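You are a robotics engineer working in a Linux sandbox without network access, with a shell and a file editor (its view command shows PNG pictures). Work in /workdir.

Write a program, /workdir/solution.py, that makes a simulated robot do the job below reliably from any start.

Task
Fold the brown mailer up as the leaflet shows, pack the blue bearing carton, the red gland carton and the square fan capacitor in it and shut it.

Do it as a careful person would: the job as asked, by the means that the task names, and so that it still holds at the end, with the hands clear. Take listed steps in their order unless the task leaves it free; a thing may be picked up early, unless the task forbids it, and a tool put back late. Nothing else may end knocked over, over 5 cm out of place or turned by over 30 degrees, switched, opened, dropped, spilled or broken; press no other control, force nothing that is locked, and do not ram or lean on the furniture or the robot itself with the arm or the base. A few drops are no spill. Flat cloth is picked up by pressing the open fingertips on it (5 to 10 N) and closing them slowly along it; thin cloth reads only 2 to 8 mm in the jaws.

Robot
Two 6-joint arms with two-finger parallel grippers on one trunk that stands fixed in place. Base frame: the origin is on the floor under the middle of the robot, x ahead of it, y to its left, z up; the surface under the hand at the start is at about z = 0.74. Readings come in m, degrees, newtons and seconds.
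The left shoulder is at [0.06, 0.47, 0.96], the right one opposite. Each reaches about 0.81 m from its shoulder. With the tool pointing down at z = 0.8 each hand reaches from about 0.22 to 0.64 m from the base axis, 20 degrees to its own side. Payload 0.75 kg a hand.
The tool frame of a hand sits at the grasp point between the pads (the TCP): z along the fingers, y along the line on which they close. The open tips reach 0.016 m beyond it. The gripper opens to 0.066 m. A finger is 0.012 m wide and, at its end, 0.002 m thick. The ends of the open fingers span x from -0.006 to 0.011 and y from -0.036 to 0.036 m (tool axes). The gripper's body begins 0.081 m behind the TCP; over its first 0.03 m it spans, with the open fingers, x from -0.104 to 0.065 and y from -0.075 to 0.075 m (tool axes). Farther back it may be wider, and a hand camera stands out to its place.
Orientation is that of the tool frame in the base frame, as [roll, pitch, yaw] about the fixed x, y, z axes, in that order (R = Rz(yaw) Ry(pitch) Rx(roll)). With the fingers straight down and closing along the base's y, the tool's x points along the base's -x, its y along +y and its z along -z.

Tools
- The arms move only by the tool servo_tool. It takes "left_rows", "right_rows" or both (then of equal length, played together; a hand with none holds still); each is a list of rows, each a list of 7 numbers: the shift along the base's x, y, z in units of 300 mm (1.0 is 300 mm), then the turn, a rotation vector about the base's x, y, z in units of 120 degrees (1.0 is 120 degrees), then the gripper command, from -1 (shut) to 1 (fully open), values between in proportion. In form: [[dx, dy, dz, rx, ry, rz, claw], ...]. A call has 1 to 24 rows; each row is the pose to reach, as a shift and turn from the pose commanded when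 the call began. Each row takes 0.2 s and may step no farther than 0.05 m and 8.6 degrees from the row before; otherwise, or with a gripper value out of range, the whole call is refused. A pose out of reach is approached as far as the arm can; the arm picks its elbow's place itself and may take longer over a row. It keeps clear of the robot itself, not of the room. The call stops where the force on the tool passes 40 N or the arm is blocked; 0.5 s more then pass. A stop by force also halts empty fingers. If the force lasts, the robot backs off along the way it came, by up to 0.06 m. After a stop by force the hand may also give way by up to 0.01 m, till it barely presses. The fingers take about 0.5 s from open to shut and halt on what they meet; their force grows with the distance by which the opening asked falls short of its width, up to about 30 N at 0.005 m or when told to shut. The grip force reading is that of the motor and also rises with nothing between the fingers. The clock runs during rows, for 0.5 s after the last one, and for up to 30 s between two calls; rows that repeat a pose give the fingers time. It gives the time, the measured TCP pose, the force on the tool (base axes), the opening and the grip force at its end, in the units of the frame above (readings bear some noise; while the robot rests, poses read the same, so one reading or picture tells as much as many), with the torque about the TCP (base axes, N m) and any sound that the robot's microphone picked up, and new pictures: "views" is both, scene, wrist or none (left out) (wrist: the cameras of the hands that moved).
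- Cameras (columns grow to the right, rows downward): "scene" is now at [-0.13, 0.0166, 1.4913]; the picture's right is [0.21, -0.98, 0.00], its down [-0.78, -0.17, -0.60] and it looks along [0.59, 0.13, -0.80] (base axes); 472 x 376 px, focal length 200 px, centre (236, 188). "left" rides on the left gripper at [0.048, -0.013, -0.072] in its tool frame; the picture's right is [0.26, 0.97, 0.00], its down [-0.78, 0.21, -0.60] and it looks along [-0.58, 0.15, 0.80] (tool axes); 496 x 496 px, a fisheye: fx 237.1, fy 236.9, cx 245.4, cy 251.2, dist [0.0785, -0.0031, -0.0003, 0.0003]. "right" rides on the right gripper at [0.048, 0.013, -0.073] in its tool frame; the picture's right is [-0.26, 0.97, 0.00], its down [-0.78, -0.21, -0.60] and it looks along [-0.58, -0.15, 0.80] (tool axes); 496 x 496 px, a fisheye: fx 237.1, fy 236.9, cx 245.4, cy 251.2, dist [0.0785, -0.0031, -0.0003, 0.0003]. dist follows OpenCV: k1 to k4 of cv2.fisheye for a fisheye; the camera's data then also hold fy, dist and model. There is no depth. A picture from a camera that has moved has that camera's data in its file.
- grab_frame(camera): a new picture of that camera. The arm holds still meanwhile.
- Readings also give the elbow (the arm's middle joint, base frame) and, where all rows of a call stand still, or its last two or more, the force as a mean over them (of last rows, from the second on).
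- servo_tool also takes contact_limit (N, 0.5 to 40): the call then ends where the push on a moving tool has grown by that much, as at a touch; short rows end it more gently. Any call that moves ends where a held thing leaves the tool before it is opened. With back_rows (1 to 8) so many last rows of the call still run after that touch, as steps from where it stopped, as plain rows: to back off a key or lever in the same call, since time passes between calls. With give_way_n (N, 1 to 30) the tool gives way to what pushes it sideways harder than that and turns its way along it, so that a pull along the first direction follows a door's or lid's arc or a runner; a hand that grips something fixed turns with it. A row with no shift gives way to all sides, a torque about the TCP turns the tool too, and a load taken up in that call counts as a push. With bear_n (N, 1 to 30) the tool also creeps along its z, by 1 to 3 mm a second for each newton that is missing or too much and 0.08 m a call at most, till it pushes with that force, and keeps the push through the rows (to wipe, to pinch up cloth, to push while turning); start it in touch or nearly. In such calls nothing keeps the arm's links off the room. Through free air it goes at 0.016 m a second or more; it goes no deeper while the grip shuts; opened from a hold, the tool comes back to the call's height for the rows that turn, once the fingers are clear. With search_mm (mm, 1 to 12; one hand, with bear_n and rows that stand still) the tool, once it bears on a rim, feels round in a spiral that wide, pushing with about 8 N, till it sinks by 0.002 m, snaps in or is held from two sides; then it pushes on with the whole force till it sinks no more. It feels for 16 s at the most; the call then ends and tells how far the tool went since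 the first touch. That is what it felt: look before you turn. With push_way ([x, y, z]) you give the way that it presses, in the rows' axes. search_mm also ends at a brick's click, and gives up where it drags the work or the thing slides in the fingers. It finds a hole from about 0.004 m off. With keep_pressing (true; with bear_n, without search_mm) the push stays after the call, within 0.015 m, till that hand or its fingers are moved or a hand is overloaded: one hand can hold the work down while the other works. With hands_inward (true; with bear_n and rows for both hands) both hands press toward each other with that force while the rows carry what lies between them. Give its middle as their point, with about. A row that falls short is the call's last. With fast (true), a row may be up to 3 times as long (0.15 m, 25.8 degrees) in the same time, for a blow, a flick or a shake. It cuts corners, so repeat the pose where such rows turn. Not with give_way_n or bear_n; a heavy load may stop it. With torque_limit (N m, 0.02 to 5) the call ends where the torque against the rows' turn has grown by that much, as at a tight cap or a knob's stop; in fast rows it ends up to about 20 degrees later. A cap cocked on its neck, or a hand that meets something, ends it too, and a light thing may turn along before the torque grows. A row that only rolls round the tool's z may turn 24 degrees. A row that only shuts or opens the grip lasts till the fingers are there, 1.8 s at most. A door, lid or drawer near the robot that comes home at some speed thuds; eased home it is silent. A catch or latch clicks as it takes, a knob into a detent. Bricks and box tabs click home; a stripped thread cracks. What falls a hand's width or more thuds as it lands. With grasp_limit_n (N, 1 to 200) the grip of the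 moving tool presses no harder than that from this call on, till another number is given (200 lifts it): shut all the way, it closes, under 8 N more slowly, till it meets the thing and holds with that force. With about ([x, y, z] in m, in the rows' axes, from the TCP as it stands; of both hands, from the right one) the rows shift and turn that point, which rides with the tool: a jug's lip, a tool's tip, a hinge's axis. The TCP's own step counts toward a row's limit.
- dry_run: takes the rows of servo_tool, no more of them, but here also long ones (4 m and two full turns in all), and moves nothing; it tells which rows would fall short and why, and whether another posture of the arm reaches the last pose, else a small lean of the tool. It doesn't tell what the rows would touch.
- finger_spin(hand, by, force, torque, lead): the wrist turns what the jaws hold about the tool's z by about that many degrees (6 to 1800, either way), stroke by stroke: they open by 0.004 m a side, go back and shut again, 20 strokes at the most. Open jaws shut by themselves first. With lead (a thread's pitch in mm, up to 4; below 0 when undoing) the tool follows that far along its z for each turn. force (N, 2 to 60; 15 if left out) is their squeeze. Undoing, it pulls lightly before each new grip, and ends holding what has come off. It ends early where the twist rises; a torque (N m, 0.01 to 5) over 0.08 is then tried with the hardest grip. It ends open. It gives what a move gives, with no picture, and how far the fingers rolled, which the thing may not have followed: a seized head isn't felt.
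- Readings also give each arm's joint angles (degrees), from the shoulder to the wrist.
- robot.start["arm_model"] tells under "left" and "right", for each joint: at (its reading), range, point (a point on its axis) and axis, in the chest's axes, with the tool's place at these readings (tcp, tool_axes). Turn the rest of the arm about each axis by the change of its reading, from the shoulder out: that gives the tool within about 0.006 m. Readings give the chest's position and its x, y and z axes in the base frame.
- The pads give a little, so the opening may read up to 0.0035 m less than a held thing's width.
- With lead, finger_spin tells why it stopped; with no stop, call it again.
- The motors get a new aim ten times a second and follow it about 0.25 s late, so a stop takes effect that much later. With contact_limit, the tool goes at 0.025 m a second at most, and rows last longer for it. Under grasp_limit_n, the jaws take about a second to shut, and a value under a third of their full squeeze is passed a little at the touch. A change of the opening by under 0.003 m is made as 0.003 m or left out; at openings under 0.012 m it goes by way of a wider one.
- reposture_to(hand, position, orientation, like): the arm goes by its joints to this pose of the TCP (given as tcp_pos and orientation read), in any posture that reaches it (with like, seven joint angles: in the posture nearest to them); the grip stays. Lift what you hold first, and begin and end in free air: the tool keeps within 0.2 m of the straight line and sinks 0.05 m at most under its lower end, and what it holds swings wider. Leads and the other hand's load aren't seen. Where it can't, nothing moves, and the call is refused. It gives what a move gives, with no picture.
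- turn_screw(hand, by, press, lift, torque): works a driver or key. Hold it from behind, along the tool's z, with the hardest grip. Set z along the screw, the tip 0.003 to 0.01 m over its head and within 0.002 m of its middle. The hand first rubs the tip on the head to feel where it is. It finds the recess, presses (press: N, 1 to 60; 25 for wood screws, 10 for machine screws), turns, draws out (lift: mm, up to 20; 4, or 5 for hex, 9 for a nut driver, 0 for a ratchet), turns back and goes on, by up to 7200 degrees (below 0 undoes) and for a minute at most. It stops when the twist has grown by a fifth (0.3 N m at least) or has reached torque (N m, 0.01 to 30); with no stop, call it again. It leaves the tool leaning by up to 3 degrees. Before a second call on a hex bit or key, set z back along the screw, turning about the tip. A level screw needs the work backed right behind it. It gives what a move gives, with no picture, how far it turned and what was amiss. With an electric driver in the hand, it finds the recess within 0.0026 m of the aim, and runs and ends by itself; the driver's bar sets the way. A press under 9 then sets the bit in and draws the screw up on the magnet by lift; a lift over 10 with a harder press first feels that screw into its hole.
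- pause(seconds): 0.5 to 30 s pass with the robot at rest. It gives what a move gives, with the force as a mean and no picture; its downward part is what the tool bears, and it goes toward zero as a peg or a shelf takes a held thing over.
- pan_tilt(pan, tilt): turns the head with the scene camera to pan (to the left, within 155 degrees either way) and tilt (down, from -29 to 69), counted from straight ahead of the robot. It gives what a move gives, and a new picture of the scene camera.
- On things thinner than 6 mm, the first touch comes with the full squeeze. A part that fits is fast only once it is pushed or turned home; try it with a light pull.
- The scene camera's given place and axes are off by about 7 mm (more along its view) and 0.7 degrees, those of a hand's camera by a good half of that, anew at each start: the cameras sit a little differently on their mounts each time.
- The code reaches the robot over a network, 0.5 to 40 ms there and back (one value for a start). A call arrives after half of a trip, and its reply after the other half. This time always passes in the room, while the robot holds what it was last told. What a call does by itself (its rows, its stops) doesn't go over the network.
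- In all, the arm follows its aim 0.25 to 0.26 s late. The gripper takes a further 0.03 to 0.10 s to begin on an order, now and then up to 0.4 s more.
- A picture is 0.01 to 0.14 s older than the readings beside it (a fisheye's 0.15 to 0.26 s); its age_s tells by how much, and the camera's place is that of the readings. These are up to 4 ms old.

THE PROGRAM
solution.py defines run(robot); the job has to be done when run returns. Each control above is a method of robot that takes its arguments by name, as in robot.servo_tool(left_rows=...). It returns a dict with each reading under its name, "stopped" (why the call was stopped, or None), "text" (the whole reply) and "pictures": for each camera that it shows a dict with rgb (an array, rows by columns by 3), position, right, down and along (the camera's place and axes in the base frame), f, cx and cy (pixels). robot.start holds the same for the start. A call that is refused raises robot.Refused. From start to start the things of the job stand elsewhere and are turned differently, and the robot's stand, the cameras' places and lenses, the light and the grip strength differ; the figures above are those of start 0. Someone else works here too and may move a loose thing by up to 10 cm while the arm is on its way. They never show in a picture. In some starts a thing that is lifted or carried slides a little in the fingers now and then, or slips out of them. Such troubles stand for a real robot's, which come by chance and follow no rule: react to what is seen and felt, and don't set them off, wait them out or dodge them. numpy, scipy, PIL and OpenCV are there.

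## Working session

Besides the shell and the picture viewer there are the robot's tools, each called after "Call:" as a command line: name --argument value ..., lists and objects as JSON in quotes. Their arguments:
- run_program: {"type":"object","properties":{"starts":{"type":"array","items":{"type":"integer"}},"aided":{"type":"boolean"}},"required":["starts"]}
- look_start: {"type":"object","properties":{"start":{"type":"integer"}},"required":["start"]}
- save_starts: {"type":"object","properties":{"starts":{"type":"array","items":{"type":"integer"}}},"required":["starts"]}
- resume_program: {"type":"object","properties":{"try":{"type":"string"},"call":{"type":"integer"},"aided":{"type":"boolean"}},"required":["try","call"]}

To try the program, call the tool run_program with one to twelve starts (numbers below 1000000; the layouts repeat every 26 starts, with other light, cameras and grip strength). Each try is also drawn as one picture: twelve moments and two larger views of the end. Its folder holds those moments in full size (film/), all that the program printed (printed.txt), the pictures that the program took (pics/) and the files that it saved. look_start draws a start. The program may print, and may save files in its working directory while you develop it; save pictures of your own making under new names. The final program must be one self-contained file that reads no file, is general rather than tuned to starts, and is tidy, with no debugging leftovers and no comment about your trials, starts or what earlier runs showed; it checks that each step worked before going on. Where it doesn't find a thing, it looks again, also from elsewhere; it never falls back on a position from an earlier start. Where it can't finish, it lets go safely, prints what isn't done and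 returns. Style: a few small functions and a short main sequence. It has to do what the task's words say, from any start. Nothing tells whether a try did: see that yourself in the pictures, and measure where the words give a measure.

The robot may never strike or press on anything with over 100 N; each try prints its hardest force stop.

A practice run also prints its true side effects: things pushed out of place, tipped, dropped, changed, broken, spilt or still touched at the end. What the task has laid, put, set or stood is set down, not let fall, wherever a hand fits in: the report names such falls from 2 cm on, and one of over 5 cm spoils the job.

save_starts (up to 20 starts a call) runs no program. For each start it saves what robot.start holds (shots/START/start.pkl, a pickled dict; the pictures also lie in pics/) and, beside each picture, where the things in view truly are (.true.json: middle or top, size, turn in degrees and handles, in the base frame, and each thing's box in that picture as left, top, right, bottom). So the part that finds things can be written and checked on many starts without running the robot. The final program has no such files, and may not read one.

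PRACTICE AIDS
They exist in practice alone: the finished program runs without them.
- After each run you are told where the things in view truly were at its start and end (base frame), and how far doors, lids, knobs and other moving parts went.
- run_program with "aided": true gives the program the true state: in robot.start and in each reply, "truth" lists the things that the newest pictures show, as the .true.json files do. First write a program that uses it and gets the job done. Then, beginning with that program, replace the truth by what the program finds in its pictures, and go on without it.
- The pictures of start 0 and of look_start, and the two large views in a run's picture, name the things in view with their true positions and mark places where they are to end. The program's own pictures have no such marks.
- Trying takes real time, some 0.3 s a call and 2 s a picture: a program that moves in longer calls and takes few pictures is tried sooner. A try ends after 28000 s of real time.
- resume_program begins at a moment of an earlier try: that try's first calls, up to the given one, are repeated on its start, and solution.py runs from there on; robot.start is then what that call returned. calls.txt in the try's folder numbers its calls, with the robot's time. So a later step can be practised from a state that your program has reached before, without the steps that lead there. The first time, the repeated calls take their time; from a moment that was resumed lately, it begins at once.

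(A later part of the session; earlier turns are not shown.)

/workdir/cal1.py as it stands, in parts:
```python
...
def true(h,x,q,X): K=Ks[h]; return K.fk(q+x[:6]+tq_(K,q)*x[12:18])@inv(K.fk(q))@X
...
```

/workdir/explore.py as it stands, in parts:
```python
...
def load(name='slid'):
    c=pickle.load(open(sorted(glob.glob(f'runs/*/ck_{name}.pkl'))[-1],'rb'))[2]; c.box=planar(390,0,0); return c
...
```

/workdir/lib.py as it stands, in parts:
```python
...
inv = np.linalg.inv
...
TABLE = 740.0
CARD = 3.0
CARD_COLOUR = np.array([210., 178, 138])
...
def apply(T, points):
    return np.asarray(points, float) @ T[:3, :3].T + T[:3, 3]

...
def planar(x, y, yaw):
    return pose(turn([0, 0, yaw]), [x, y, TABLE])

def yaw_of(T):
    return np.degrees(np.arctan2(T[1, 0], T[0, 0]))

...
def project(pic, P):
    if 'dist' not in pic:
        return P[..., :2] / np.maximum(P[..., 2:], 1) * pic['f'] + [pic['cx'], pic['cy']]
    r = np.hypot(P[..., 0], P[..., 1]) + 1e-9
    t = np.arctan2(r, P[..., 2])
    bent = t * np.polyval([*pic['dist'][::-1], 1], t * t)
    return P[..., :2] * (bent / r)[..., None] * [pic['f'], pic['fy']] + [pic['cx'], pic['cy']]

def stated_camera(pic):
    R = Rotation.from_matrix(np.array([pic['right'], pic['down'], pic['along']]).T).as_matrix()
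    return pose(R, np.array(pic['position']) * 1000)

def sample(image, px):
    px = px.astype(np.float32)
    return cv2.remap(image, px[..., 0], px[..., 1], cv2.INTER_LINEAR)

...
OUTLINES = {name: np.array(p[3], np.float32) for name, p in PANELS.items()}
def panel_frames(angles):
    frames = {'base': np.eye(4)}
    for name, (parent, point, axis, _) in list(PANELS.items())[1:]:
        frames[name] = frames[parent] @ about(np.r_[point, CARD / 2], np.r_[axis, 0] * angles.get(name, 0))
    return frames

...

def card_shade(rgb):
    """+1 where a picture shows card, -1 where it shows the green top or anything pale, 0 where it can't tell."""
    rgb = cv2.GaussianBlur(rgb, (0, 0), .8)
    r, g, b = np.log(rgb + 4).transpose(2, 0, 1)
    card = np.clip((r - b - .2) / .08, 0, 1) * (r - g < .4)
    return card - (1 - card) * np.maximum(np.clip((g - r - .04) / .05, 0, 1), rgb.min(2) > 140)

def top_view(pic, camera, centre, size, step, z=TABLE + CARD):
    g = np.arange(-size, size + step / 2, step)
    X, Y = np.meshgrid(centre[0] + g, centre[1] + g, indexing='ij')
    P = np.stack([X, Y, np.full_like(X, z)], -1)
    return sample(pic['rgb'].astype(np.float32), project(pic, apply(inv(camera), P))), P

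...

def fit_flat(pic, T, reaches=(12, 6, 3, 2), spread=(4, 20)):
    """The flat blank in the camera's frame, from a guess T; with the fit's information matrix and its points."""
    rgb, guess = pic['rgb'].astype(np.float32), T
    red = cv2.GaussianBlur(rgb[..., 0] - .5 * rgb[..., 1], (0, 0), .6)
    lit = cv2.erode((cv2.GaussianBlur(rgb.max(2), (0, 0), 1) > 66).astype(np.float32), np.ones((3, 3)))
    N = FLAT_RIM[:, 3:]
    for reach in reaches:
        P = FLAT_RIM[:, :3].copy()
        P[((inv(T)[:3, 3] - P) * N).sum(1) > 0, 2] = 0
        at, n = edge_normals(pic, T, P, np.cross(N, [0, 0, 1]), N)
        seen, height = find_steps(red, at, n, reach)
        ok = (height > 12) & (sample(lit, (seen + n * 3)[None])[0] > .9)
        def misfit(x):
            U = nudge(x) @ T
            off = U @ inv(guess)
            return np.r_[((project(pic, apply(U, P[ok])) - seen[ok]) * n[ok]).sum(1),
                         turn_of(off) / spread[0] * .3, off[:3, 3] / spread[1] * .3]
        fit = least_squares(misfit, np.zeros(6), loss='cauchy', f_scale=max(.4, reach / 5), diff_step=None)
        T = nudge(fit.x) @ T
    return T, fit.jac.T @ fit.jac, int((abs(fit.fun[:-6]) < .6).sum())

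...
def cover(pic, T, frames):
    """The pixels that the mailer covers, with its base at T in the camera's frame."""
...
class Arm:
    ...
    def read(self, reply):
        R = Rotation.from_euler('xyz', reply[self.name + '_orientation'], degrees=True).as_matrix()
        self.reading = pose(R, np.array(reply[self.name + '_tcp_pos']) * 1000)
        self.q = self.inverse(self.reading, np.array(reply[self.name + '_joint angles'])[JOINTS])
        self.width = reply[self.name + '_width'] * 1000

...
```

View /workdir/v/a.png

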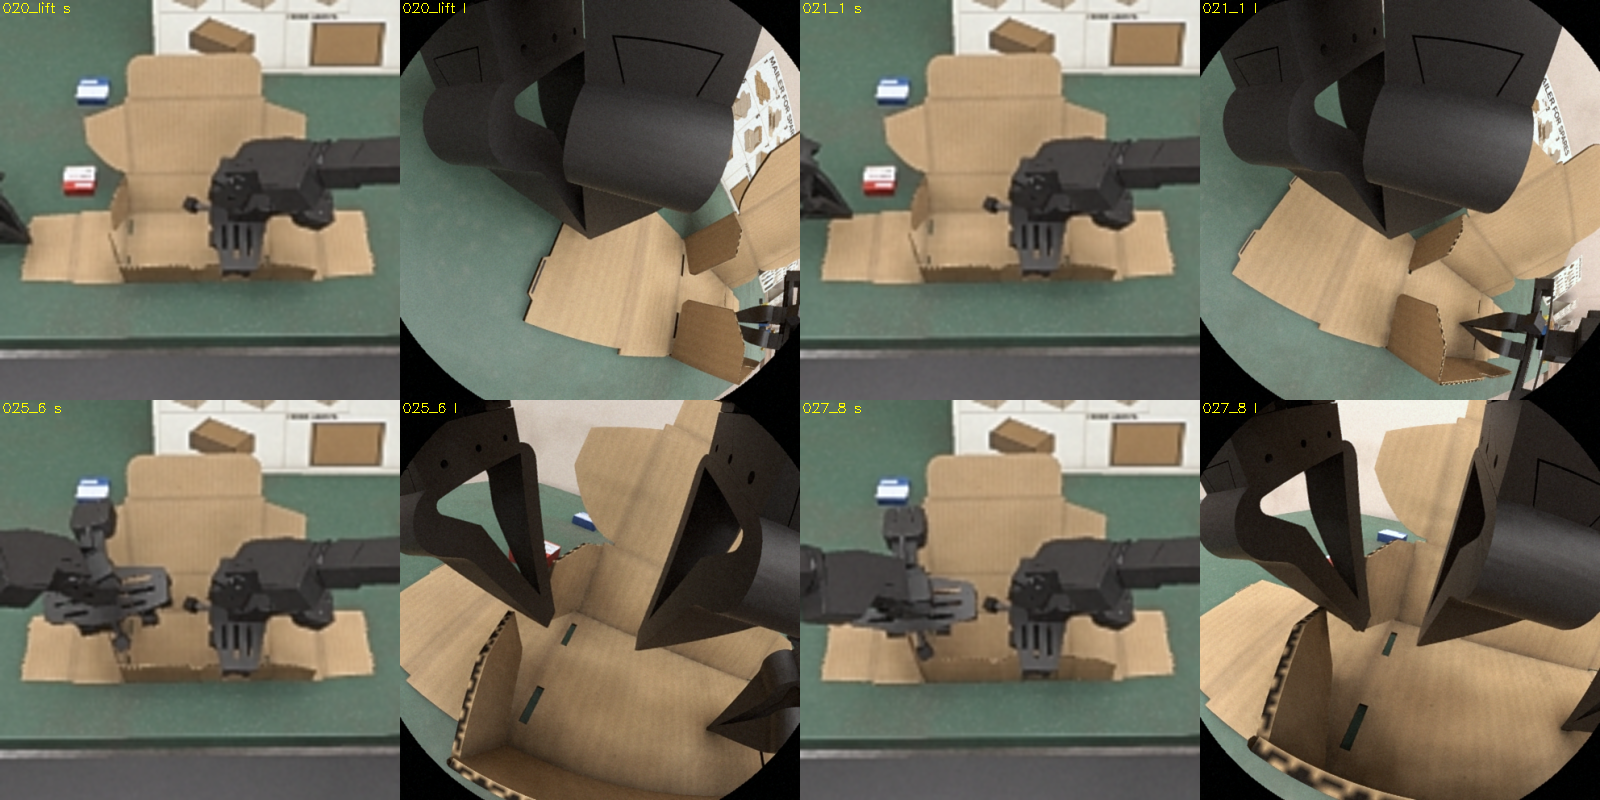

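```bash
cd /workdir
cat lay.py; python3 - <<'E'
import json,glob
for s in range(26):
    t=json.load(open(glob.glob(f'/workdir/shots/{s}/pics/*scene*.true.json')[0]))
    t=t if isinstance(t,list) else t.get('things',t)
    print(s,' | '.join(f"{x['name'][:4]} {round(x['centre'][0]*1000)},{round(x['centre'][1]*1000)},{round(x['yaw'])}" for x in t if 'now' not in x and 'centre' in x))
print([x for x in t if 'mailer' not in x['name']])
E
```

```text
import pickle,json,glob,numpy as np,cv2
from PIL import Image
from lib import *
ims=[]
for k in range(26):
    st=pickle.load(open(f'shots/{k}/start.pkl','rb')); pic=st['pictures']['scene']
    rgb,P=top_view(pic,stated_camera(pic),[450,0],700,4,TABLE)
    im=np.ascontiguousarray(np.clip(rgb,0,255).astype(np.uint8)[::-1,::-1])
    px=lambda x,y:(int((700-y)/4),int((1150-x)/4))
    cv2.rectangle(im,px(530,350),px(250,-350),(255,255,0),1)
    for q in OUTLINES.values(): cv2.polylines(im,[np.array([px(390+u,v) for u,v in q])],True,(255,0,255),1)
    im=im[75:255].copy(); cv2.putText(im,str(k),(2,12),0,.5,(255,255,0)); ims.append(im)
ims+=[ims[0]*0]*2
Image.fromarray(np.vstack([np.hstack(ims[i:i+4]) for i in range(0,28,4)])).save('v/a.png')
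0 brow 300,111,-76 | blue 286,407,1 | red  512,418,-34 | squa 392,-282,19
1 brow 354,-69,-81 | blue 520,152,26 | red  573,282,67 | squa 471,-390,141
2 brow 265,25,-108 | blue 446,383,-71 | red  489,257,-172 | squa 387,-239,-104
3 brow 310,64,-115 | blue 408,561,2 | red  365,384,-91 | squa 384,-225,117
4 brow 329,-42,-128 | blue 478,204,-144 | red  473,348,-106 | squa 329,-332,-66
5 brow 273,75,-61 | blue 296,473,-33 | red  332,367,-158 | squa 226,-236,-53
6 brow 357,-38,-84 | blue 251,204,79 | red  317,258,177 | squa 269,-291,173
7 brow 309,89,-80 | blue 272,487,62 | red  478,320,-165 | squa 406,-389,164
8 brow 255,-3,-81 | blue 395,201,101 | red  298,270,-120 | squa 271,-356,176
9 brow 342,-13,-79 | blue 468,253,-180 | red  367,285,71 | squa 555,-319,101
10 brow 316,-47,-68 | blue 380,312,56 | red  301,250,-106 | squa 380,-338,157
11 brow 318,8,-100 | blue 398,419,154 | red  505,319,122 | squa 366,-311,-84
12 brow 346,-17,-84 | blue 673,179,-92 | red  477,211,100 | squa 595,-320,16
13 brow 351,86,-119 | blue 578,335,-102 | red  438,346,-101 | squa 246,-379,-128
14 brow 316,123,-115 | blue 289,406,64 | red  359,531,-171 | squa 286,-218,174
15 brow 322,-84,-66 | blue 489,344,-96 | red  588,137,-178 | squa 432,-413,53
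16 brow 353,137,-78 | blue 309,498,19 | red  266,418,56 | squa 434,-194,174
17 brow 381,173,-77 | blue 329,432,-94 | red  428,552,-177 | squa 345,-214,-128
18 brow 270,58,-94 | blue 410,196,-153 | red  315,370,-61 | squa 234,-237,85
19 brow 253,94,-87 | blue 518,298,150 | red  418,394,-36 | squa 317,-367,-162
20 brow 343,167,-88 | blue 515,432,52 | red  440,436,166 | squa 355,-321,63
21 brow 423,192,-66 | blue 458,404,-55 | red  311,487,20 | squa 506,-108,58
22 brow 375,100,-65 | blue 430,307,164 | red  518,362,-30 | squa 420,-347,-22
23 brow 271,-32,-71 | blue 464,179,84 | red  238,244,-76 | squa 253,-364,-37
24 brow 313,-127,-118 | blue 569,150,62 | red  495,129,-82 | squa 354,-366,117
25 brow 243,58,-94 | blue 400,296,110 | red  571,367,108 | squa 488,-165,-101
[{'name': 'blue bearing carton', 'centre': [0.4, 0.296, 0.748], 'size': [0.046, 0.046, 0.016], 'yaw': 110.0, 'tilt': 0, 'foot_top_z': [0.74, 0.756], 'box': [173, 141, 187, 156]}, {'name': 'red gland carton', 'centre': [0.571, 0.367, 0.749], 'size': [0.042, 0.042, 0.018], 'yaw': 108.0, 'tilt': 0, 'foot_top_z': [0.74, 0.758], 'box': [167, 107, 179, 119]}, {'name': 'square fan capacitor', 'centre': [0.488, -0.165, 0.748], 'size': [0.047, 0.037, 0.017], 'yaw': -101.0, 'tilt': 0, 'foot_top_z': [0.74, 0.757], 'box': [297, 138, 312, 149]}]
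```

```bash
cd /workdir && python3 lay.py && cp v/a.png v/b.png && cat > t6.py <<'E'
import pickle,json,glob,numpy as np,cv2
from PIL import Image
from lib import *
rows={}
for k in range(26):
    st=pickle.load(open(f'shots/{k}/start.pkl','rb'))
    t=json.load(open(glob.glob(f'/workdir/shots/{k}/pics/*scene*.true.json')[0])); t=t if isinstance(t,list) else t.get('things',t)
    for x in t:
        if 'mailer' in x['name']: continue
        for cam in ('scene','left' if x['name'][0]!='s' else 'right'):
            pic=st['pictures'][cam]
            rgb,P=top_view(pic,stated_camera(pic),np.array(x['centre'])*1000,60,1.,TABLE+17)
            rows.setdefault((x['name'],cam),[]).append(np.clip(rgb,0,255).astype(np.uint8)[::-1,::-1])
Image.fromarray(np.vstack([np.hstack(v[:15]) for v in rows.values()])).save('v/a.png')
E
python3 t6.py
```

```text
(no output)
```

View /workdir/v/a.png

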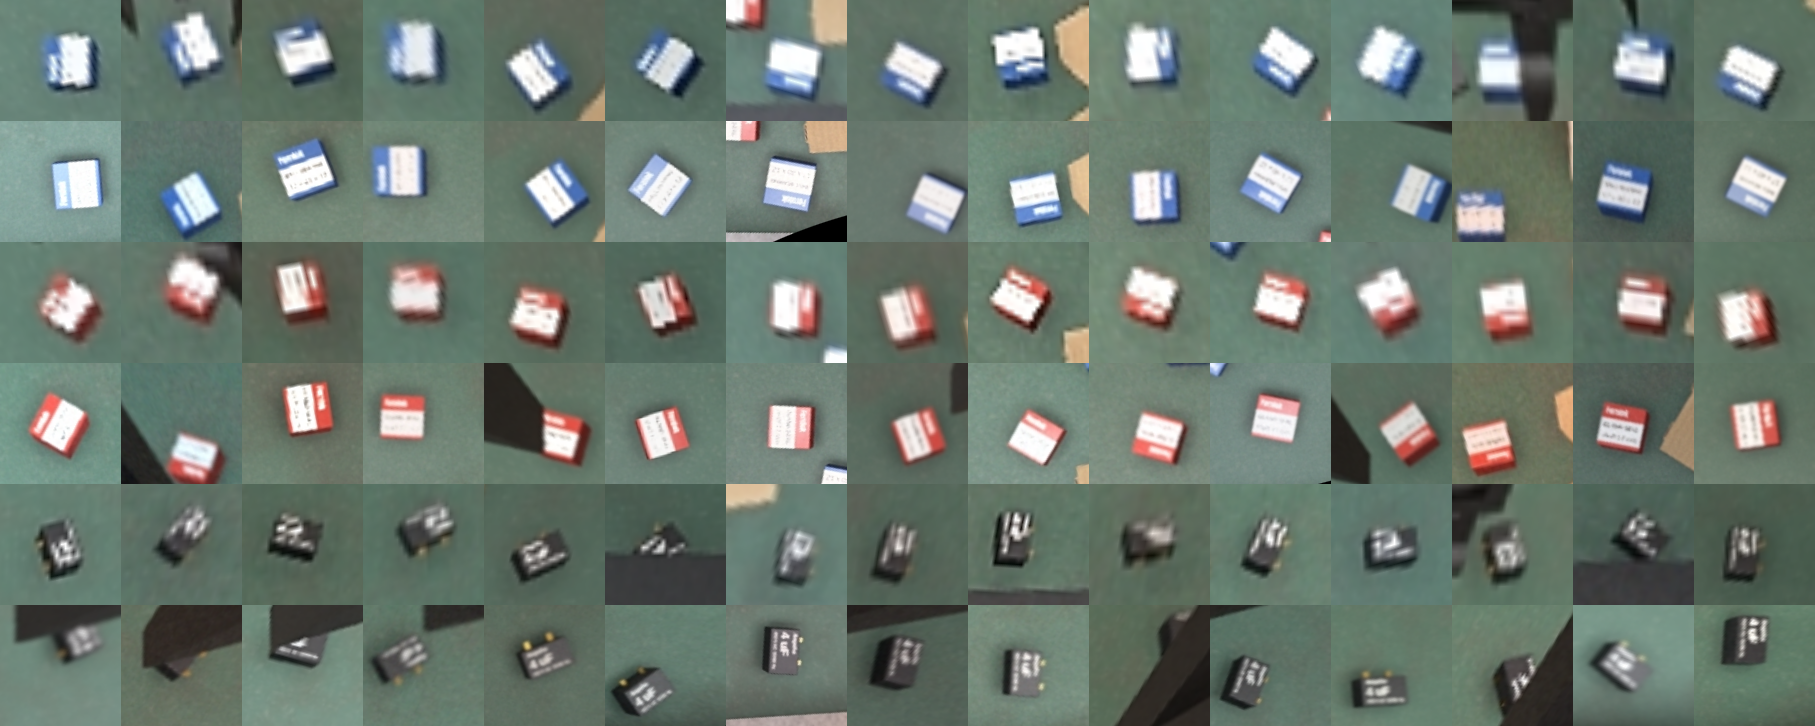

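View /workdir/v/b.png

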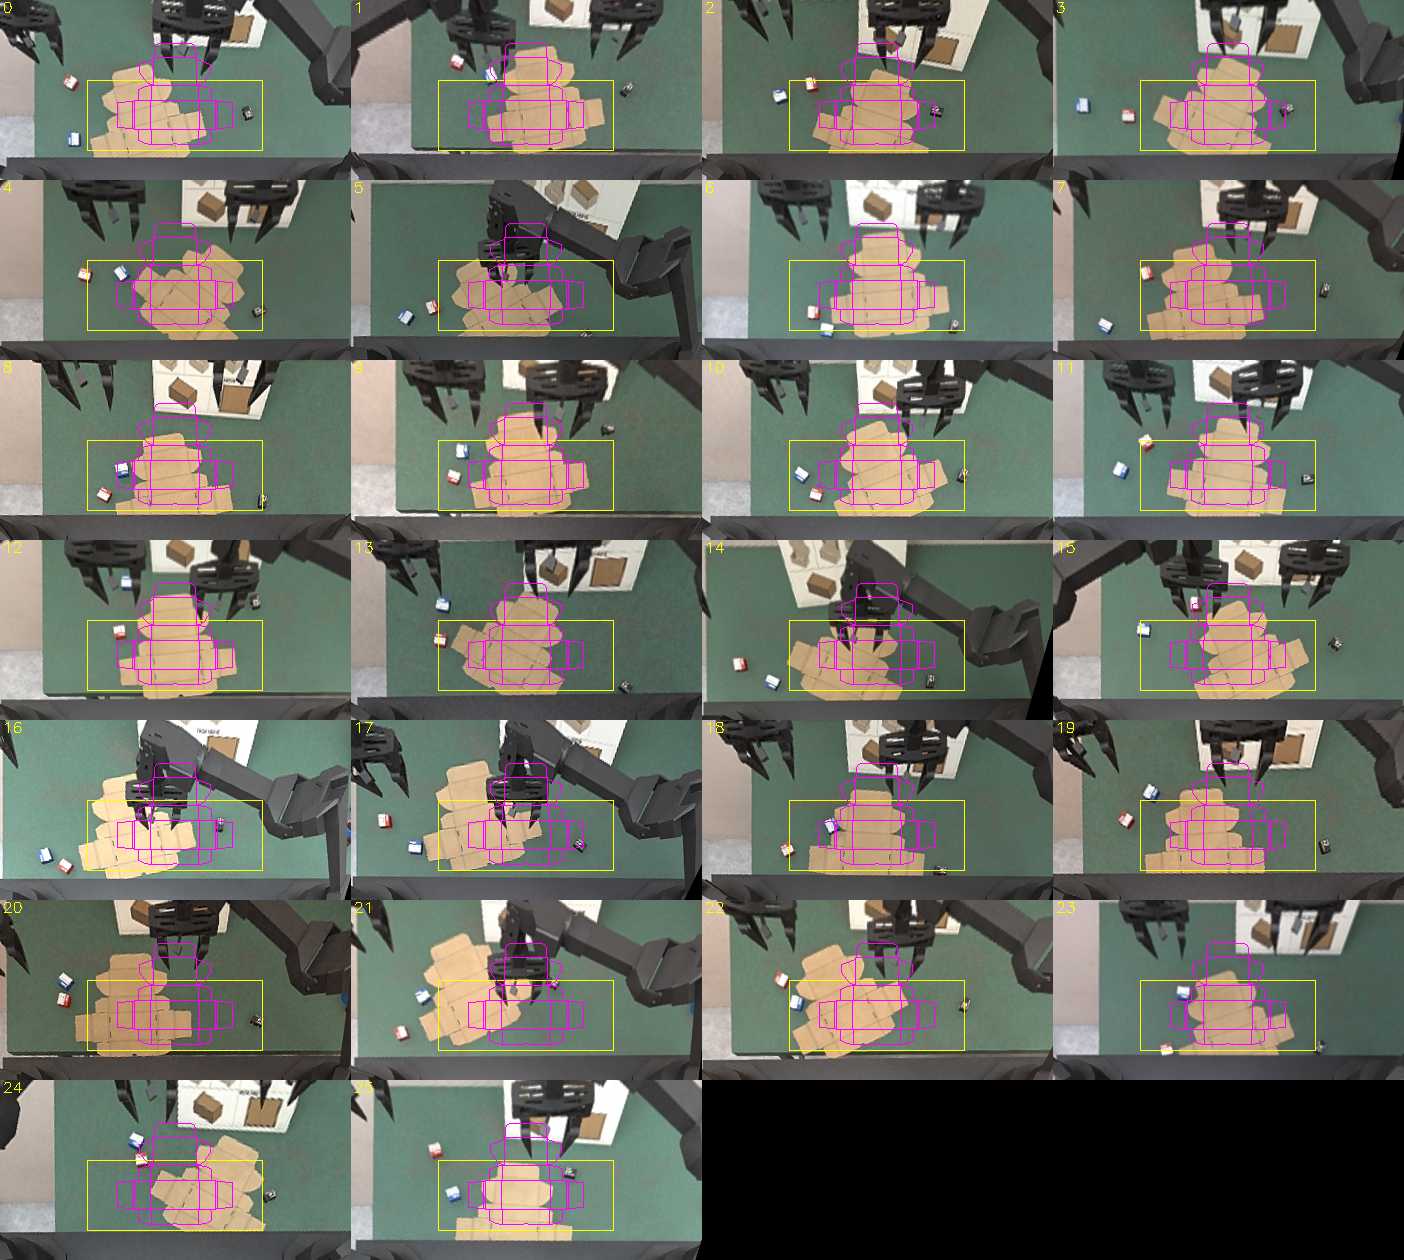

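```bash
cd /workdir
python3 - <<'E'
s=open('lib.py').read()
a=s.index("def card_shade"); b=s.index("def fit_flat")
new='''def colours(rgb):
    """How much each pixel looks like the green top, like card, white, blue, red or black: each from 0 to 1."""
    r, g, b = np.log(cv2.GaussianBlur(rgb, (0, 0), .8) + 4).transpose(2, 0, 1)
    over = lambda value, least, span=.08: np.clip((value - least) / span, 0, 1)
    out = {'blue': over(b - np.maximum(g, r), .12), 'red': over(r - g, .3) * over(b - g, -.22), 'white': over(np.minimum(r, b), 4.9, .2)}
    out['card'] = over(r - b, .2) * (1 - out['red']) * (r > g)
    out['green'] = over(g - r, .06) * (1 - out['blue'])
    out['white'] *= (1 - out['card']) * (1 - out['green'])
    out['black'] = np.clip(1 - sum(out.values()), 0, 1)
    return out

def card_shade(rgb):
    """+1 where a picture shows card, -1 where it shows the green top or anything pale, 0 where it can't tell."""
    seen = colours(rgb)
    return seen['card'] - seen['green'] - seen['white']

def top_view(pic, camera, centre, size, step, z=TABLE + CARD):
    g = np.arange(-size, size + step / 2, step)
    X, Y = np.meshgrid(centre[0] + g, centre[1] + g, indexing='ij')
    P = np.stack([X, Y, np.full_like(X, z)], -1)
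    return sample(pic['rgb'].astype(np.float32), project(pic, apply(inv(camera), P))), P

def search(view, faces, shade, centre, size, yaws, step, rim=20):
    """Where on the table a body's shadow, cast from the camera, best covers the pixels that `shade` rates high; and how well."""
    eye = view[1][:3, 3]
    cast = lambda P: (eye + (P - eye) * (eye[2] - TABLE) / (eye[2] - P[:, 2:]))[:, :2] - centre
    shadows = {yaw: [cast(apply(planar(*centre, yaw), face)) / step for face in faces] for yaw in yaws}
    half = int(max(abs(q).max() for shadow in shadows.values() for q in shadow) + 2 * rim / step)
    rgb, P = top_view(*view, centre, (half + int(size / step)) * step, step, TABLE)
    rating, best = shade(rgb).astype(np.float32), (None, -np.inf)
    for yaw, shadow in shadows.items():
        shape = np.zeros((2 * half + 1,) * 2, np.float32)
        for q in shadow:
            cv2.fillPoly(shape, [np.round((q[:, ::-1] + half) * 16).astype(np.int32)], 1, shift=4)
        shape -= cv2.GaussianBlur(shape, (0, 0), rim / step)
        score = cv2.matchTemplate(rating, shape, cv2.TM_CCORR) / abs(shape).sum()
        i, j = np.unravel_index(score.argmax(), score.shape)
        if score[i, j] > best[1]:
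            best = planar(*P[i + half, j + half, :2], yaw), float(score[i, j])
    return best

def search_mailer(view, angles, centre, size, yaws):
    frames = panel_frames(angles)
    return search(view, [apply(frames[name], np.c_[q, np.full(len(q), CARD)]) for name, q in OUTLINES.items()], card_shade, centre, size, yaws, 4)

ITEMS = {'square fan capacitor': ('black', 47, 30, 17), 'blue bearing carton': ('blue', 46, 46, 16), 'red gland carton': ('red', 42, 42, 18)}

def search_item(view, name, centre, size, step):
    colour, length, width, height = ITEMS[name]
    def shade(rgb):
        seen = colours(rgb)
        own = cv2.dilate(seen[colour], np.ones((int(24 / step) | 1,) * 2))
        return 2 * np.clip(seen[colour] + (seen['white'] + seen['black']) * own, 0, 1) - 1
    foot = np.array([[1, 1, 0], [-1, 1, 0], [-1, -1, 0], [1, -1, 0]]) * [length / 2, width / 2, 0]
    top = foot + [0, 0, height]
    faces = [top] + [np.array([foot[k - 1], foot[k], top[k], top[k - 1]]) for k in range(4)]
    return search(view, faces, shade, centre, size, np.arange(0, 90 if length == width else 180, 2.5 * step), step, 8)

def free_depth(view):
    """How far back the table is free in the middle, up to the leaflet's foot."""
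    rgb, P = top_view(*view, (650, 0), 200, 4, TABLE)
    white = cv2.morphologyEx((colours(rgb)['white'] > .5).astype(np.uint8), cv2.MORPH_OPEN, np.ones((2, 15)))
    return P[(white > 0) & (abs(P[..., 1]) < 130), 0].min(initial=850)

'''
s=s[:a]+new+s[b:]
open('lib.py','w').write(s)
E
cat > t6.py <<'E'
import pickle,json,glob,numpy as np,cv2,time
from PIL import Image
from lib import *
np.set_printoptions(suppress=True,precision=0,linewidth=200)
ims=[]
for k in range(26):
    st=pickle.load(open(f'shots/{k}/start.pkl','rb'))
    t=json.load(open(glob.glob(f'/workdir/shots/{k}/pics/*scene*.true.json')[0])); t={x['name']:x for x in (t if isinstance(t,list) else t.get('things',t))}
    pic=st['pictures']['scene']; pic['rgb']=pic['rgb'].astype(np.float32); cam=stated_camera(pic); t0=time.time()
    box,sc=search_mailer((pic,cam),{},np.array([330,30]),220,np.arange(-50,51,3))
    card=(cv2.erode(cover(pic,inv(cam)@box,panel_frames({})),np.ones((5,5)))>0)&(card_shade(pic['rgb'])>.5)
    pic['rgb']=(pic['rgb']*CARD_COLOUR/np.median(pic['rgb'][card],0)).astype(np.float32)
    m=t['brown mailer']; out=f"{k} {sc:.2f} {box[:2,3]-np.array(m['centre'][:2])*1000} {yaw_of(box)-m['yaw']-90:.0f} foot {free_depth((pic,cam)):.0f} x {m['centre'][0]*1000:.0f}"
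    for n in ITEMS:
        T,sc=search_item((pic,cam),n,np.array([450,0]),640,4); m=t[n]; p=180 if n[0]=='s' else 90
        out+=f" | {sc:.2f} {T[:2,3]-np.array(m['centre'][:2])*1000} {(yaw_of(T)-m['yaw']+p/2)%p-p/2:.0f}"
    print(out,round(time.time()-t0,1))
    s=colours(top_view(pic,cam,[450,0],700,4,TABLE)[0])
    im=sum(s[k][...,None]*np.array(v) for k,v in dict(green=(0,100,0),card=(200,160,0),white=(255,255,255),blue=(0,0,255),red=(255,0,0),black=(0,0,0)).items())
    ims.append(np.clip(im,0,255).astype(np.uint8)[::-1,::-1][75:255])
ims+=[ims[0]*0]*2
Image.fromarray(np.vstack([np.hstack(ims[i:i+4]) for i in range(0,28,4)])).save('v/a.png')
E
python3 t6.py
```

```text
0 0.48 [-2. -1.] -1 foot 674 x 300 | 0.59 [ 2. -2.] 81 | 0.29 [ 0. -3.] 19 | 0.47 [-14. -18.] 34 0.2
1 0.64 [16. -9.] 1 foot 750 x 354 | 0.68 [ 19. -18.] 9 | 0.35 [22. -8.] 14 | 0.36 [ 1. -6.] -17 0.2
2 0.52 [17.  1.] 1 foot 618 x 265 | 0.50 [307. 139.] 14 | 0.48 [16.  5.] 21 | 0.63 [ 5. -9.] -8 0.2
3 0.51 [20. -2.] 2 foot 634 x 310 | 0.73 [ 22. -11.] 13 | 0.40 [14. 23.] 18 | 0.37 [5. 8.] -9 0.2
4 0.59 [-7.  4.] 0 foot 670 x 329 | 0.57 [377. 496.] 66 | 0.37 [-8. 12.] 4 | 0.48 [-15.   0.] 16 0.2
5 0.45 [1. 7.] -1 foot 750 x 273 | 0.60 [ 828. -144.] 43 | 0.43 [-2. 11.] 3 | 0.42 [-6. -3.] -22 0.2
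6 0.61 [-7. -8.] -2 foot 662 x 357 | 0.56 [-11. -17.] -3 | 0.35 [-25.  -4.] 31 | 0.37 [-11. -14.] 13 0.2
7 0.57 [-7.  5.] 0 foot 654 x 309 | 0.62 [-4.  1.] 6 | 0.39 [-6.  5.] -2 | 0.40 [-16.  -4.] -15 0.2
8 0.49 [11.  9.] 1 foot 638 x 255 | 0.71 [503. 736.] 34 | 0.34 [11. 11.] -11 | 0.39 [4. 6.] 10 0.2
9 0.53 [12. -1.] -1 foot 742 x 342 | 0.67 [19. -9.] -1 | 0.26 [ 14. -17.] 0 | 0.35 [-5. 11.] 39 0.2
10 0.58 [ 2. -7.] 0 foot 642 x 316 | 0.58 [ 10. -10.] 3 | 0.42 [10. -8.] 4 | 0.38 [ -3. -10.] -14 0.2
11 0.53 [8. 2.] -1 foot 686 x 318 | 0.55 [12. -9.] -6 | 0.30 [8. 5.] 6 | 0.41 [-7.  5.] 8 0.2
12 0.63 [-4.  7.] 1 foot 726 x 346 | 0.53 [3. 4.] -86 | 0.43 [-11.   5.] 2 | 0.39 [-15.   9.] 30 0.1
13 0.59 [ 7. -8.] 0 foot 650 x 351 | 0.53 [496. 751.] -42 | 0.45 [ 8. -3.] -8 | 0.43 [ -4. -10.] 1 0.1
14 0.43 [-6.  7.] 2 foot 750 x 316 | 0.56 [4. 6.] 6 | 0.38 [-7. 14.] -4 | 0.40 [-21.   5.] 1 0.2
15 0.57 [-4. -6.] -2 foot 678 x 322 | 0.56 [  2. -19.] 87 | 0.35 [ 1. -4.] 6 | 0.45 [-14. -17.] -2 0.2
16 0.47 [-3. 13.] 1 foot 794 x 353 | 0.60 [ 0. 14.] -4 | 0.41 [-3. 22.] 11 | 0.40 [-16.  14.] -6 0.2
17 0.63 [5. 1.] 0 foot 814 x 381 | 0.58 [621. 178.] -52 | 0.41 [5. 4.] -36 | 0.48 [14.  0.] -3 0.2
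18 0.50 [ 12. -12.] -1 foot 642 x 270 | 0.55 [708. 229.] -85 | 0.33 [  8. -16.] 3 | 0.45 [  3. -18.] 1 0.2
19 0.39 [33.  4.] -2 foot 658 x 253 | 0.60 [ 29. -21.] -8 | 0.36 [20. -2.] -10 | 0.39 [12. -2.] 26 0.2
20 0.51 [3. 7.] -1 foot 722 x 343 | 0.72 [687. 457.] -63 | 0.45 [7. 4.] -2 | 0.40 [-6.  0.] -16 0.2
21 0.58 [3. 6.] 1 foot 694 x 423 | 0.54 [8. 4.] 2 | 0.34 [8. 4.] -5 | 0.30 [ 3. 21.] 10 0.2
22 0.58 [3. 6.] 0 foot 742 x 375 | 0.64 [10. -1.] -8 | 0.43 [ 0. -3.] -14 | 0.41 [-8.  2.] 30 0.2
23 0.46 [ 7. -2.] 0 foot 642 x 271 | 0.49 [457. 168.] 37 | 0.37 [-10.  -3.] 26 | 0.29 [36.  0.] -14 0.2
24 0.54 [25.  1.] -1 foot 662 x 313 | 0.64 [ 28. -14.] -7 | 0.43 [21. 10.] 28 | 0.42 [43. -5.] -8 0.1
25 0.44 [-17.  -4.] -1 foot 614 x 243 | 0.56 [-10. -11.] 11 | 0.34 [-10.  -4.] 0 | 0.40 [-25.  -3.] 12 0.2
```

View /workdir/v/a.png

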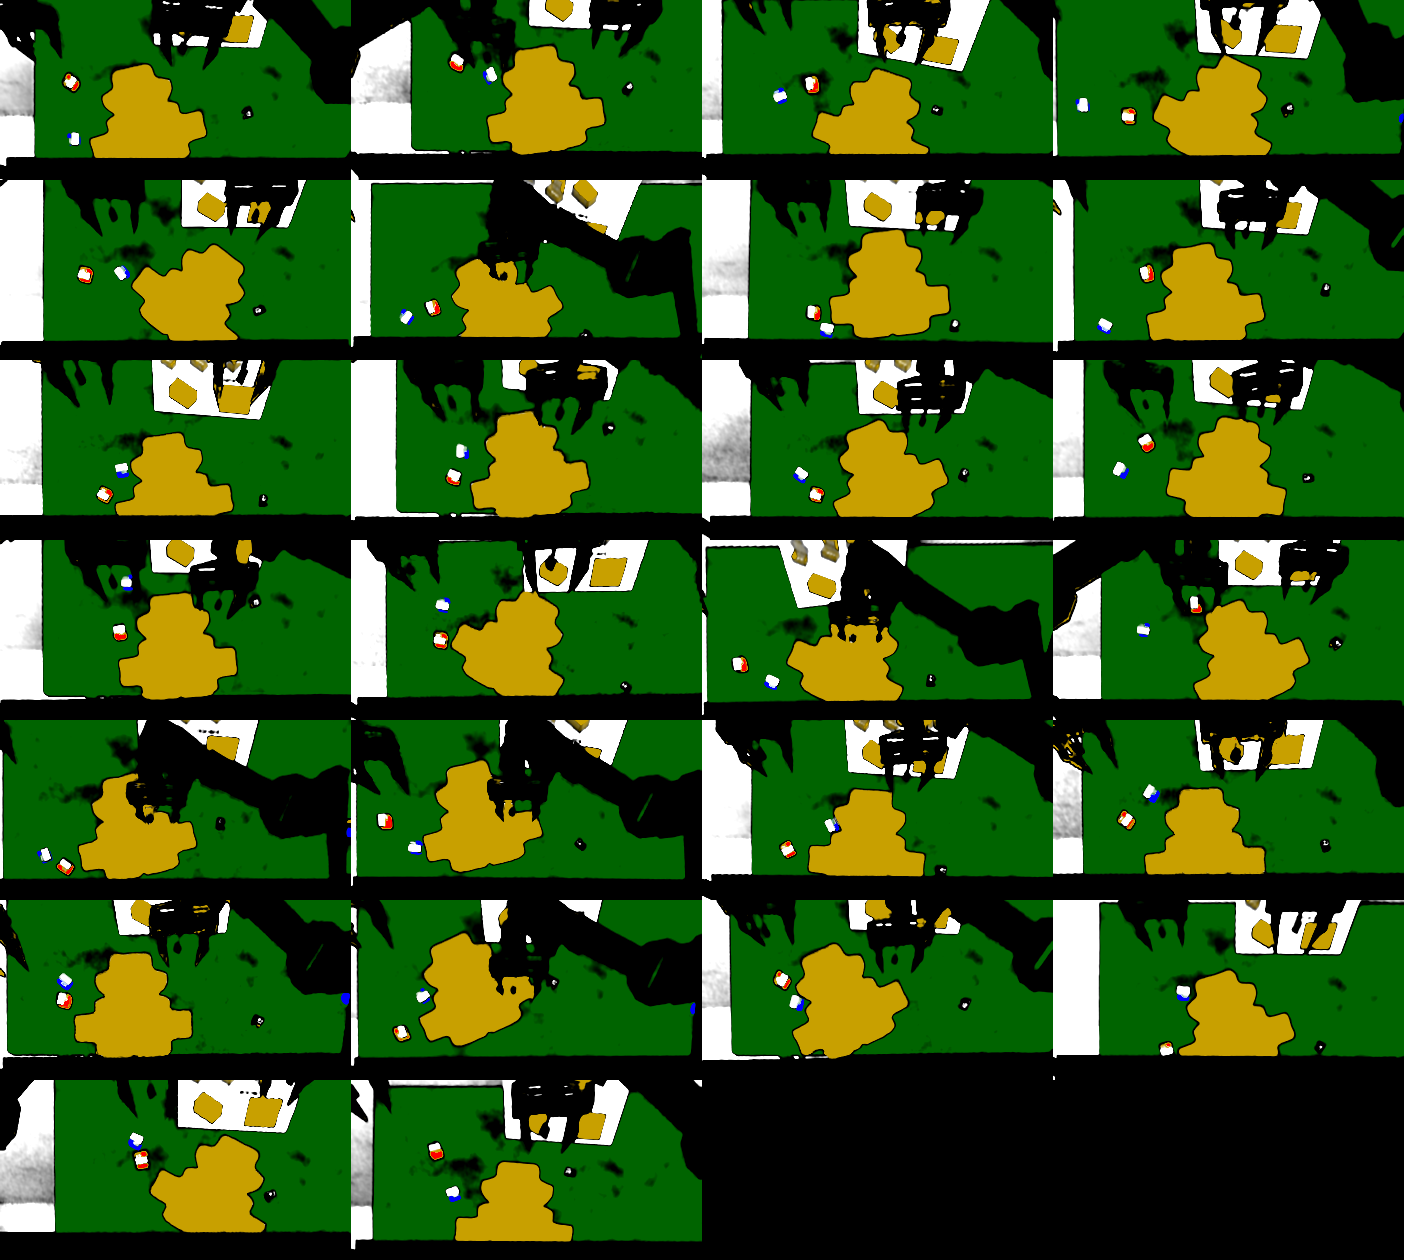

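```bash
cd /workdir && python3 - <<'E'
s=open('lib.py').read()
s=s.replace("""    out['black'] = np.clip(1 - sum(out.values()), 0, 1)
""","""    out['dull'] = np.clip(1 - sum(out.values()), 0, 1)
    out['black'] = out['dull'] * over(np.median(np.r_[g[out['green'] > .5], 4.7]) - g, .15, .15)
""")
s=s.replace("""    g = np.arange(-size, size + step / 2, step)
    X, Y = np.meshgrid(centre[0] + g, centre[1] + g, indexing='ij')
""","""    X, Y = np.meshgrid(*(middle + np.arange(-half, half + step / 2, step) for middle, half in zip(centre, np.broadcast_to(size, 2))), indexing='ij')
""")
s=s.replace("(half + int(size / step)) * step","(half + np.floor_divide(size, step)) * step")
s=s.replace("""        own = cv2.dilate(seen[colour], np.ones((int(24 / step) | 1,) * 2))
        return 2 * np.clip(seen[colour] + (seen['white'] + seen['black']) * own, 0, 1) - 1
""","""        near = cv2.morphologyEx(seen[colour], cv2.MORPH_CLOSE if colour == 'black' else cv2.MORPH_DILATE, np.ones((int(36 / step) | 1,) * 2))
        own = np.clip(seen[colour] + (1 - seen['green'] - seen['card'] * (step < 2)) * near, 0, 1)
        return own - (1 - own) * (1 - .7 * seen['white'])
""")
s=s.replace("P[(white > 0) & (abs(P[..., 1]) < 130), 0]","P[(white > 0) & (abs(P[..., 1]) < 150), 0]").replace("top_view(*view, (650, 0), 200, 4, TABLE)","top_view(*view, (700, 0), (160, 240), 4, TABLE)")
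open('lib.py','w').write(s)
s=open('t6.py').read()
s=s.replace("np.array([450,0]),640,4","np.array([460,0]),(270,620),4")
s=s.replace("""        out+=f" | {sc""","""        cam2='right' if n[0]=='s' else 'left'; p2=st['pictures'][cam2]; p2['rgb']=p2['rgb'].astype(np.float32); T2,s2=search_item((p2,stated_camera(p2)),n,np.array(m['centre'][:2])*1000,60,1)
        out+=f" || {s2:.2f} {(yaw_of(T2)-m['yaw']+p/2)%p-p/2:.0f}"
        out+=f" | {sc""").replace(""" {(yaw_of(T)-m['yaw']+p/2)%p-p/2:.0f}""","")
open('t6.py','w').write(s)
E
python3 t6.py | cut -d' ' -f1,5-
```

```text
0 -1 foot 676 x 300 || 0.47 -14 | 0.47 [236. 138.] || 0.74 4 | 0.41 [-2.  1.] || 0.67 4 | 0.50 [ -8. -10.] 0.3
1 1 foot 748 x 354 || 0.48 -78 | 0.63 [141. 478.] || 0.76 6 | 0.50 [24. -8.] || 0.56 6 | 0.51 [ 11. -10.] 0.3
2 1.] 1 foot 616 x 265 || 0.57 -1 | 0.49 [277. 223.] || 0.79 1 | 0.55 [14.  9.] || 0.48 -8 | 0.44 [ 23. -13.] 0.2
3 2 foot 632 x 310 || 0.59 8 | 0.49 [340. 269.] || 0.84 -2 | 0.53 [12. 23.] || 0.53 -4 | 0.59 [11. 12.] 0.2
4 4.] 0 foot 672 x 329 || 0.41 -2 | 0.55 [383. 496.] || 0.82 -1 | 0.46 [-6. 12.] || 0.50 1 | 0.57 [-13.   8.] 0.2
5 -1 foot 744 x 273 || 0.44 -14 | 0.43 [338. 412.] || 0.82 -4 | 0.49 [-4. 11.] || 0.65 -2 | 0.62 [0. 5.] 0.3
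6 -2 foot 664 x 357 || 0.60 4 | 0.43 [391. -49.] || 0.49 -2 | 0.50 [-19.   0.] || 0.43 -4 | 0.55 [ -9. -14.] 0.2
7 5.] 0 foot 656 x 309 || 0.66 -2 | 0.58 [226. 381.] || 0.59 6 | 0.48 [-8.  5.] || 0.53 5 | 0.54 [-18.  -4.] 0.3
8 9.] 1 foot 636 x 255 || 0.38 -1 | 0.48 [457. 624.] || 0.79 2 | 0.43 [ 5. 11.] || 0.61 -2 | 0.62 [6. 6.] 0.2
9 -1 foot 744 x 342 || 0.35 44 | 0.54 [105. 523.] || 0.72 2 | 0.37 [16.  3.] || 0.38 2 | 0.47 [-3. 11.] 0.2
10 -7.] 0 foot 644 x 316 || 0.47 -4 | 0.51 [332. 634.] || 0.88 4 | 0.51 [ 8. -8.] || 0.52 8 | 0.68 [  3. -10.] 0.2
11 -1 foot 684 x 318 || 0.53 2 | 0.60 [274. 255.] || 0.61 4 | 0.41 [10.  9.] || 0.65 3 | 0.58 [-5.  5.] 0.3
12 7.] 1 foot 728 x 346 || 0.40 -1 | 0.57 [ 65. 476.] || 0.39 30 | 0.53 [-13.   1.] || 0.39 -10 | 0.57 [-9.  9.] 0.4
13 -8.] 0 foot 652 x 351 || 0.41 -2 | 0.52 [482. 747.] || 0.90 -0 | 0.53 [ 6. -3.] || 0.65 -2 | 0.54 [ -2. -10.] 0.3
14 7.] 2 foot 708 x 316 || 0.63 6 | 0.43 [250. 394.] || 0.81 -1 | 0.49 [-9. 14.] || 0.56 -2 | 0.58 [-19.   9.] 0.3
15 -2 foot 676 x 322 || 0.50 -6 | 0.54 [164. 609.] || 0.21 6 | 0.42 [ 3. -4.] || 0.40 0 | 0.58 [-20. -21.] 0.3
16 1 foot 792 x 353 || 0.32 -26 | 0.59 [ 30. 194.] || 0.75 4 | 0.51 [-9. 26.] || 0.61 4 | 0.52 [-14.  14.] 0.3
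17 0 foot 796 x 381 || 0.49 -7 | 0.54 [139. 178.] || 0.47 -1 | 0.42 [ 7. 12.] || 0.37 -26 | 0.56 [4. 4.] 0.3
18 -12.] -1 foot 644 x 270 || 0.45 -2 | 0.46 [406.  29.] || 0.82 0 | 0.64 [  6. -32.] || 0.54 1 | 0.64 [  5. -14.] 0.2
19 4.] -2 foot 660 x 253 || 0.72 -0 | 0.44 [391. 415.] || 0.38 -8 | 0.44 [30.  6.] || 0.39 -6 | 0.53 [18.  6.] 0.4
20 -1 foot 720 x 343 || 0.53 -0 | 0.58 [301. 373.] || 0.72 -4 | 0.49 [5. 4.] || 0.57 -4 | 0.56 [-4.  4.] 0.4
21 1 foot 696 x 423 || 0.60 -0 | 0.41 [-10.  64.] || 0.83 2 | 0.41 [-2. 16.] || 0.37 30 | 0.39 [ 1. 21.] 0.3
22 0 foot 740 x 375 || 0.43 -20 | 0.53 [200. 183.] || 0.80 4 | 0.44 [ 6. 13.] || 0.74 0 | 0.53 [-2. 10.] 0.3
23 -2.] 0 foot 644 x 271 || 0.69 4 | 0.50 [443. 700.] || 0.65 -4 | 0.38 [8. 1.] || 0.59 1 | 0.44 [10.  0.] 0.2
24 1.] -1 foot 664 x 313 || 0.58 -7 | 0.37 [370. 386.] || 0.65 -2 | 0.49 [31.  6.] || 0.52 -3 | 0.46 [45. -1.] 0.3
25 -4.] -1 foot 612 x 243 || 0.53 -12 | 0.48 [104. 161.] || 0.84 -2 | 0.47 [-12.  -4.] || 0.67 4 | 0.52 [-23.  -3.] 0.2
```

```bash
cd /workdir && cat > t7.py <<'E'
import pickle,json,glob,numpy as np,cv2,time
from PIL import Image
from lib import *
R=[[],[],[],[]]
for k in range(0,26,2):
    st=pickle.load(open(f'shots/{k}/start.pkl','rb'))
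    t=json.load(open(glob.glob(f'/workdir/shots/{k}/pics/*scene*.true.json')[0])); t={x['name']:x for x in (t if isinstance(t,list) else t.get('things',t))}
    pic=st['pictures']['scene']; pic['rgb']=pic['rgb'].astype(np.float32); cam=stated_camera(pic)
    box,sc=search_mailer((pic,cam),{},np.array([330,30]),220,np.arange(-50,51,3))
    card=(cv2.erode(cover(pic,inv(cam)@box,panel_frames({})),np.ones((5,5)))>0)&(card_shade(pic['rgb'])>.5)
    pic['rgb']=(pic['rgb']*CARD_COLOUR/np.median(pic['rgb'][card],0)).astype(np.float32)
    rgb,P=top_view(pic,cam,np.array(t['square fan capacitor']['centre'][:2])*1000,72,4,TABLE); s=colours(rgb)
    if k<8: print(np.median(rgb,(0,1)),rgb.min((0,1)))
    for r,im in zip(R,(rgb,s['green'][...,None]*[255]*3 if 0 else np.dstack([s['green']]*3)*255,np.dstack([s['dull']]*3)*255,np.dstack([s['black']]*3)*255)): r.append(cv2.resize(np.clip(im,0,255).astype(np.uint8),None,fx=3,fy=3,interpolation=0))
Image.fromarray(np.vstack([np.hstack(r) for r in R])).save('v/a.png')
E
python3 t7.py
```

```text
[ 99.23503  121.81283  106.250114] [14.75803 24.34426 17.79625]
[ 95.15625  116.96895  104.007355] [11.193848 16.75703  14.251181]
[ 93.896645 115.31145  103.5     ] [22.567228 28.4772   25.061914]
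[ 99.933136 119.76758  106.154526] [30.286703 38.885723 37.14566 ]
```

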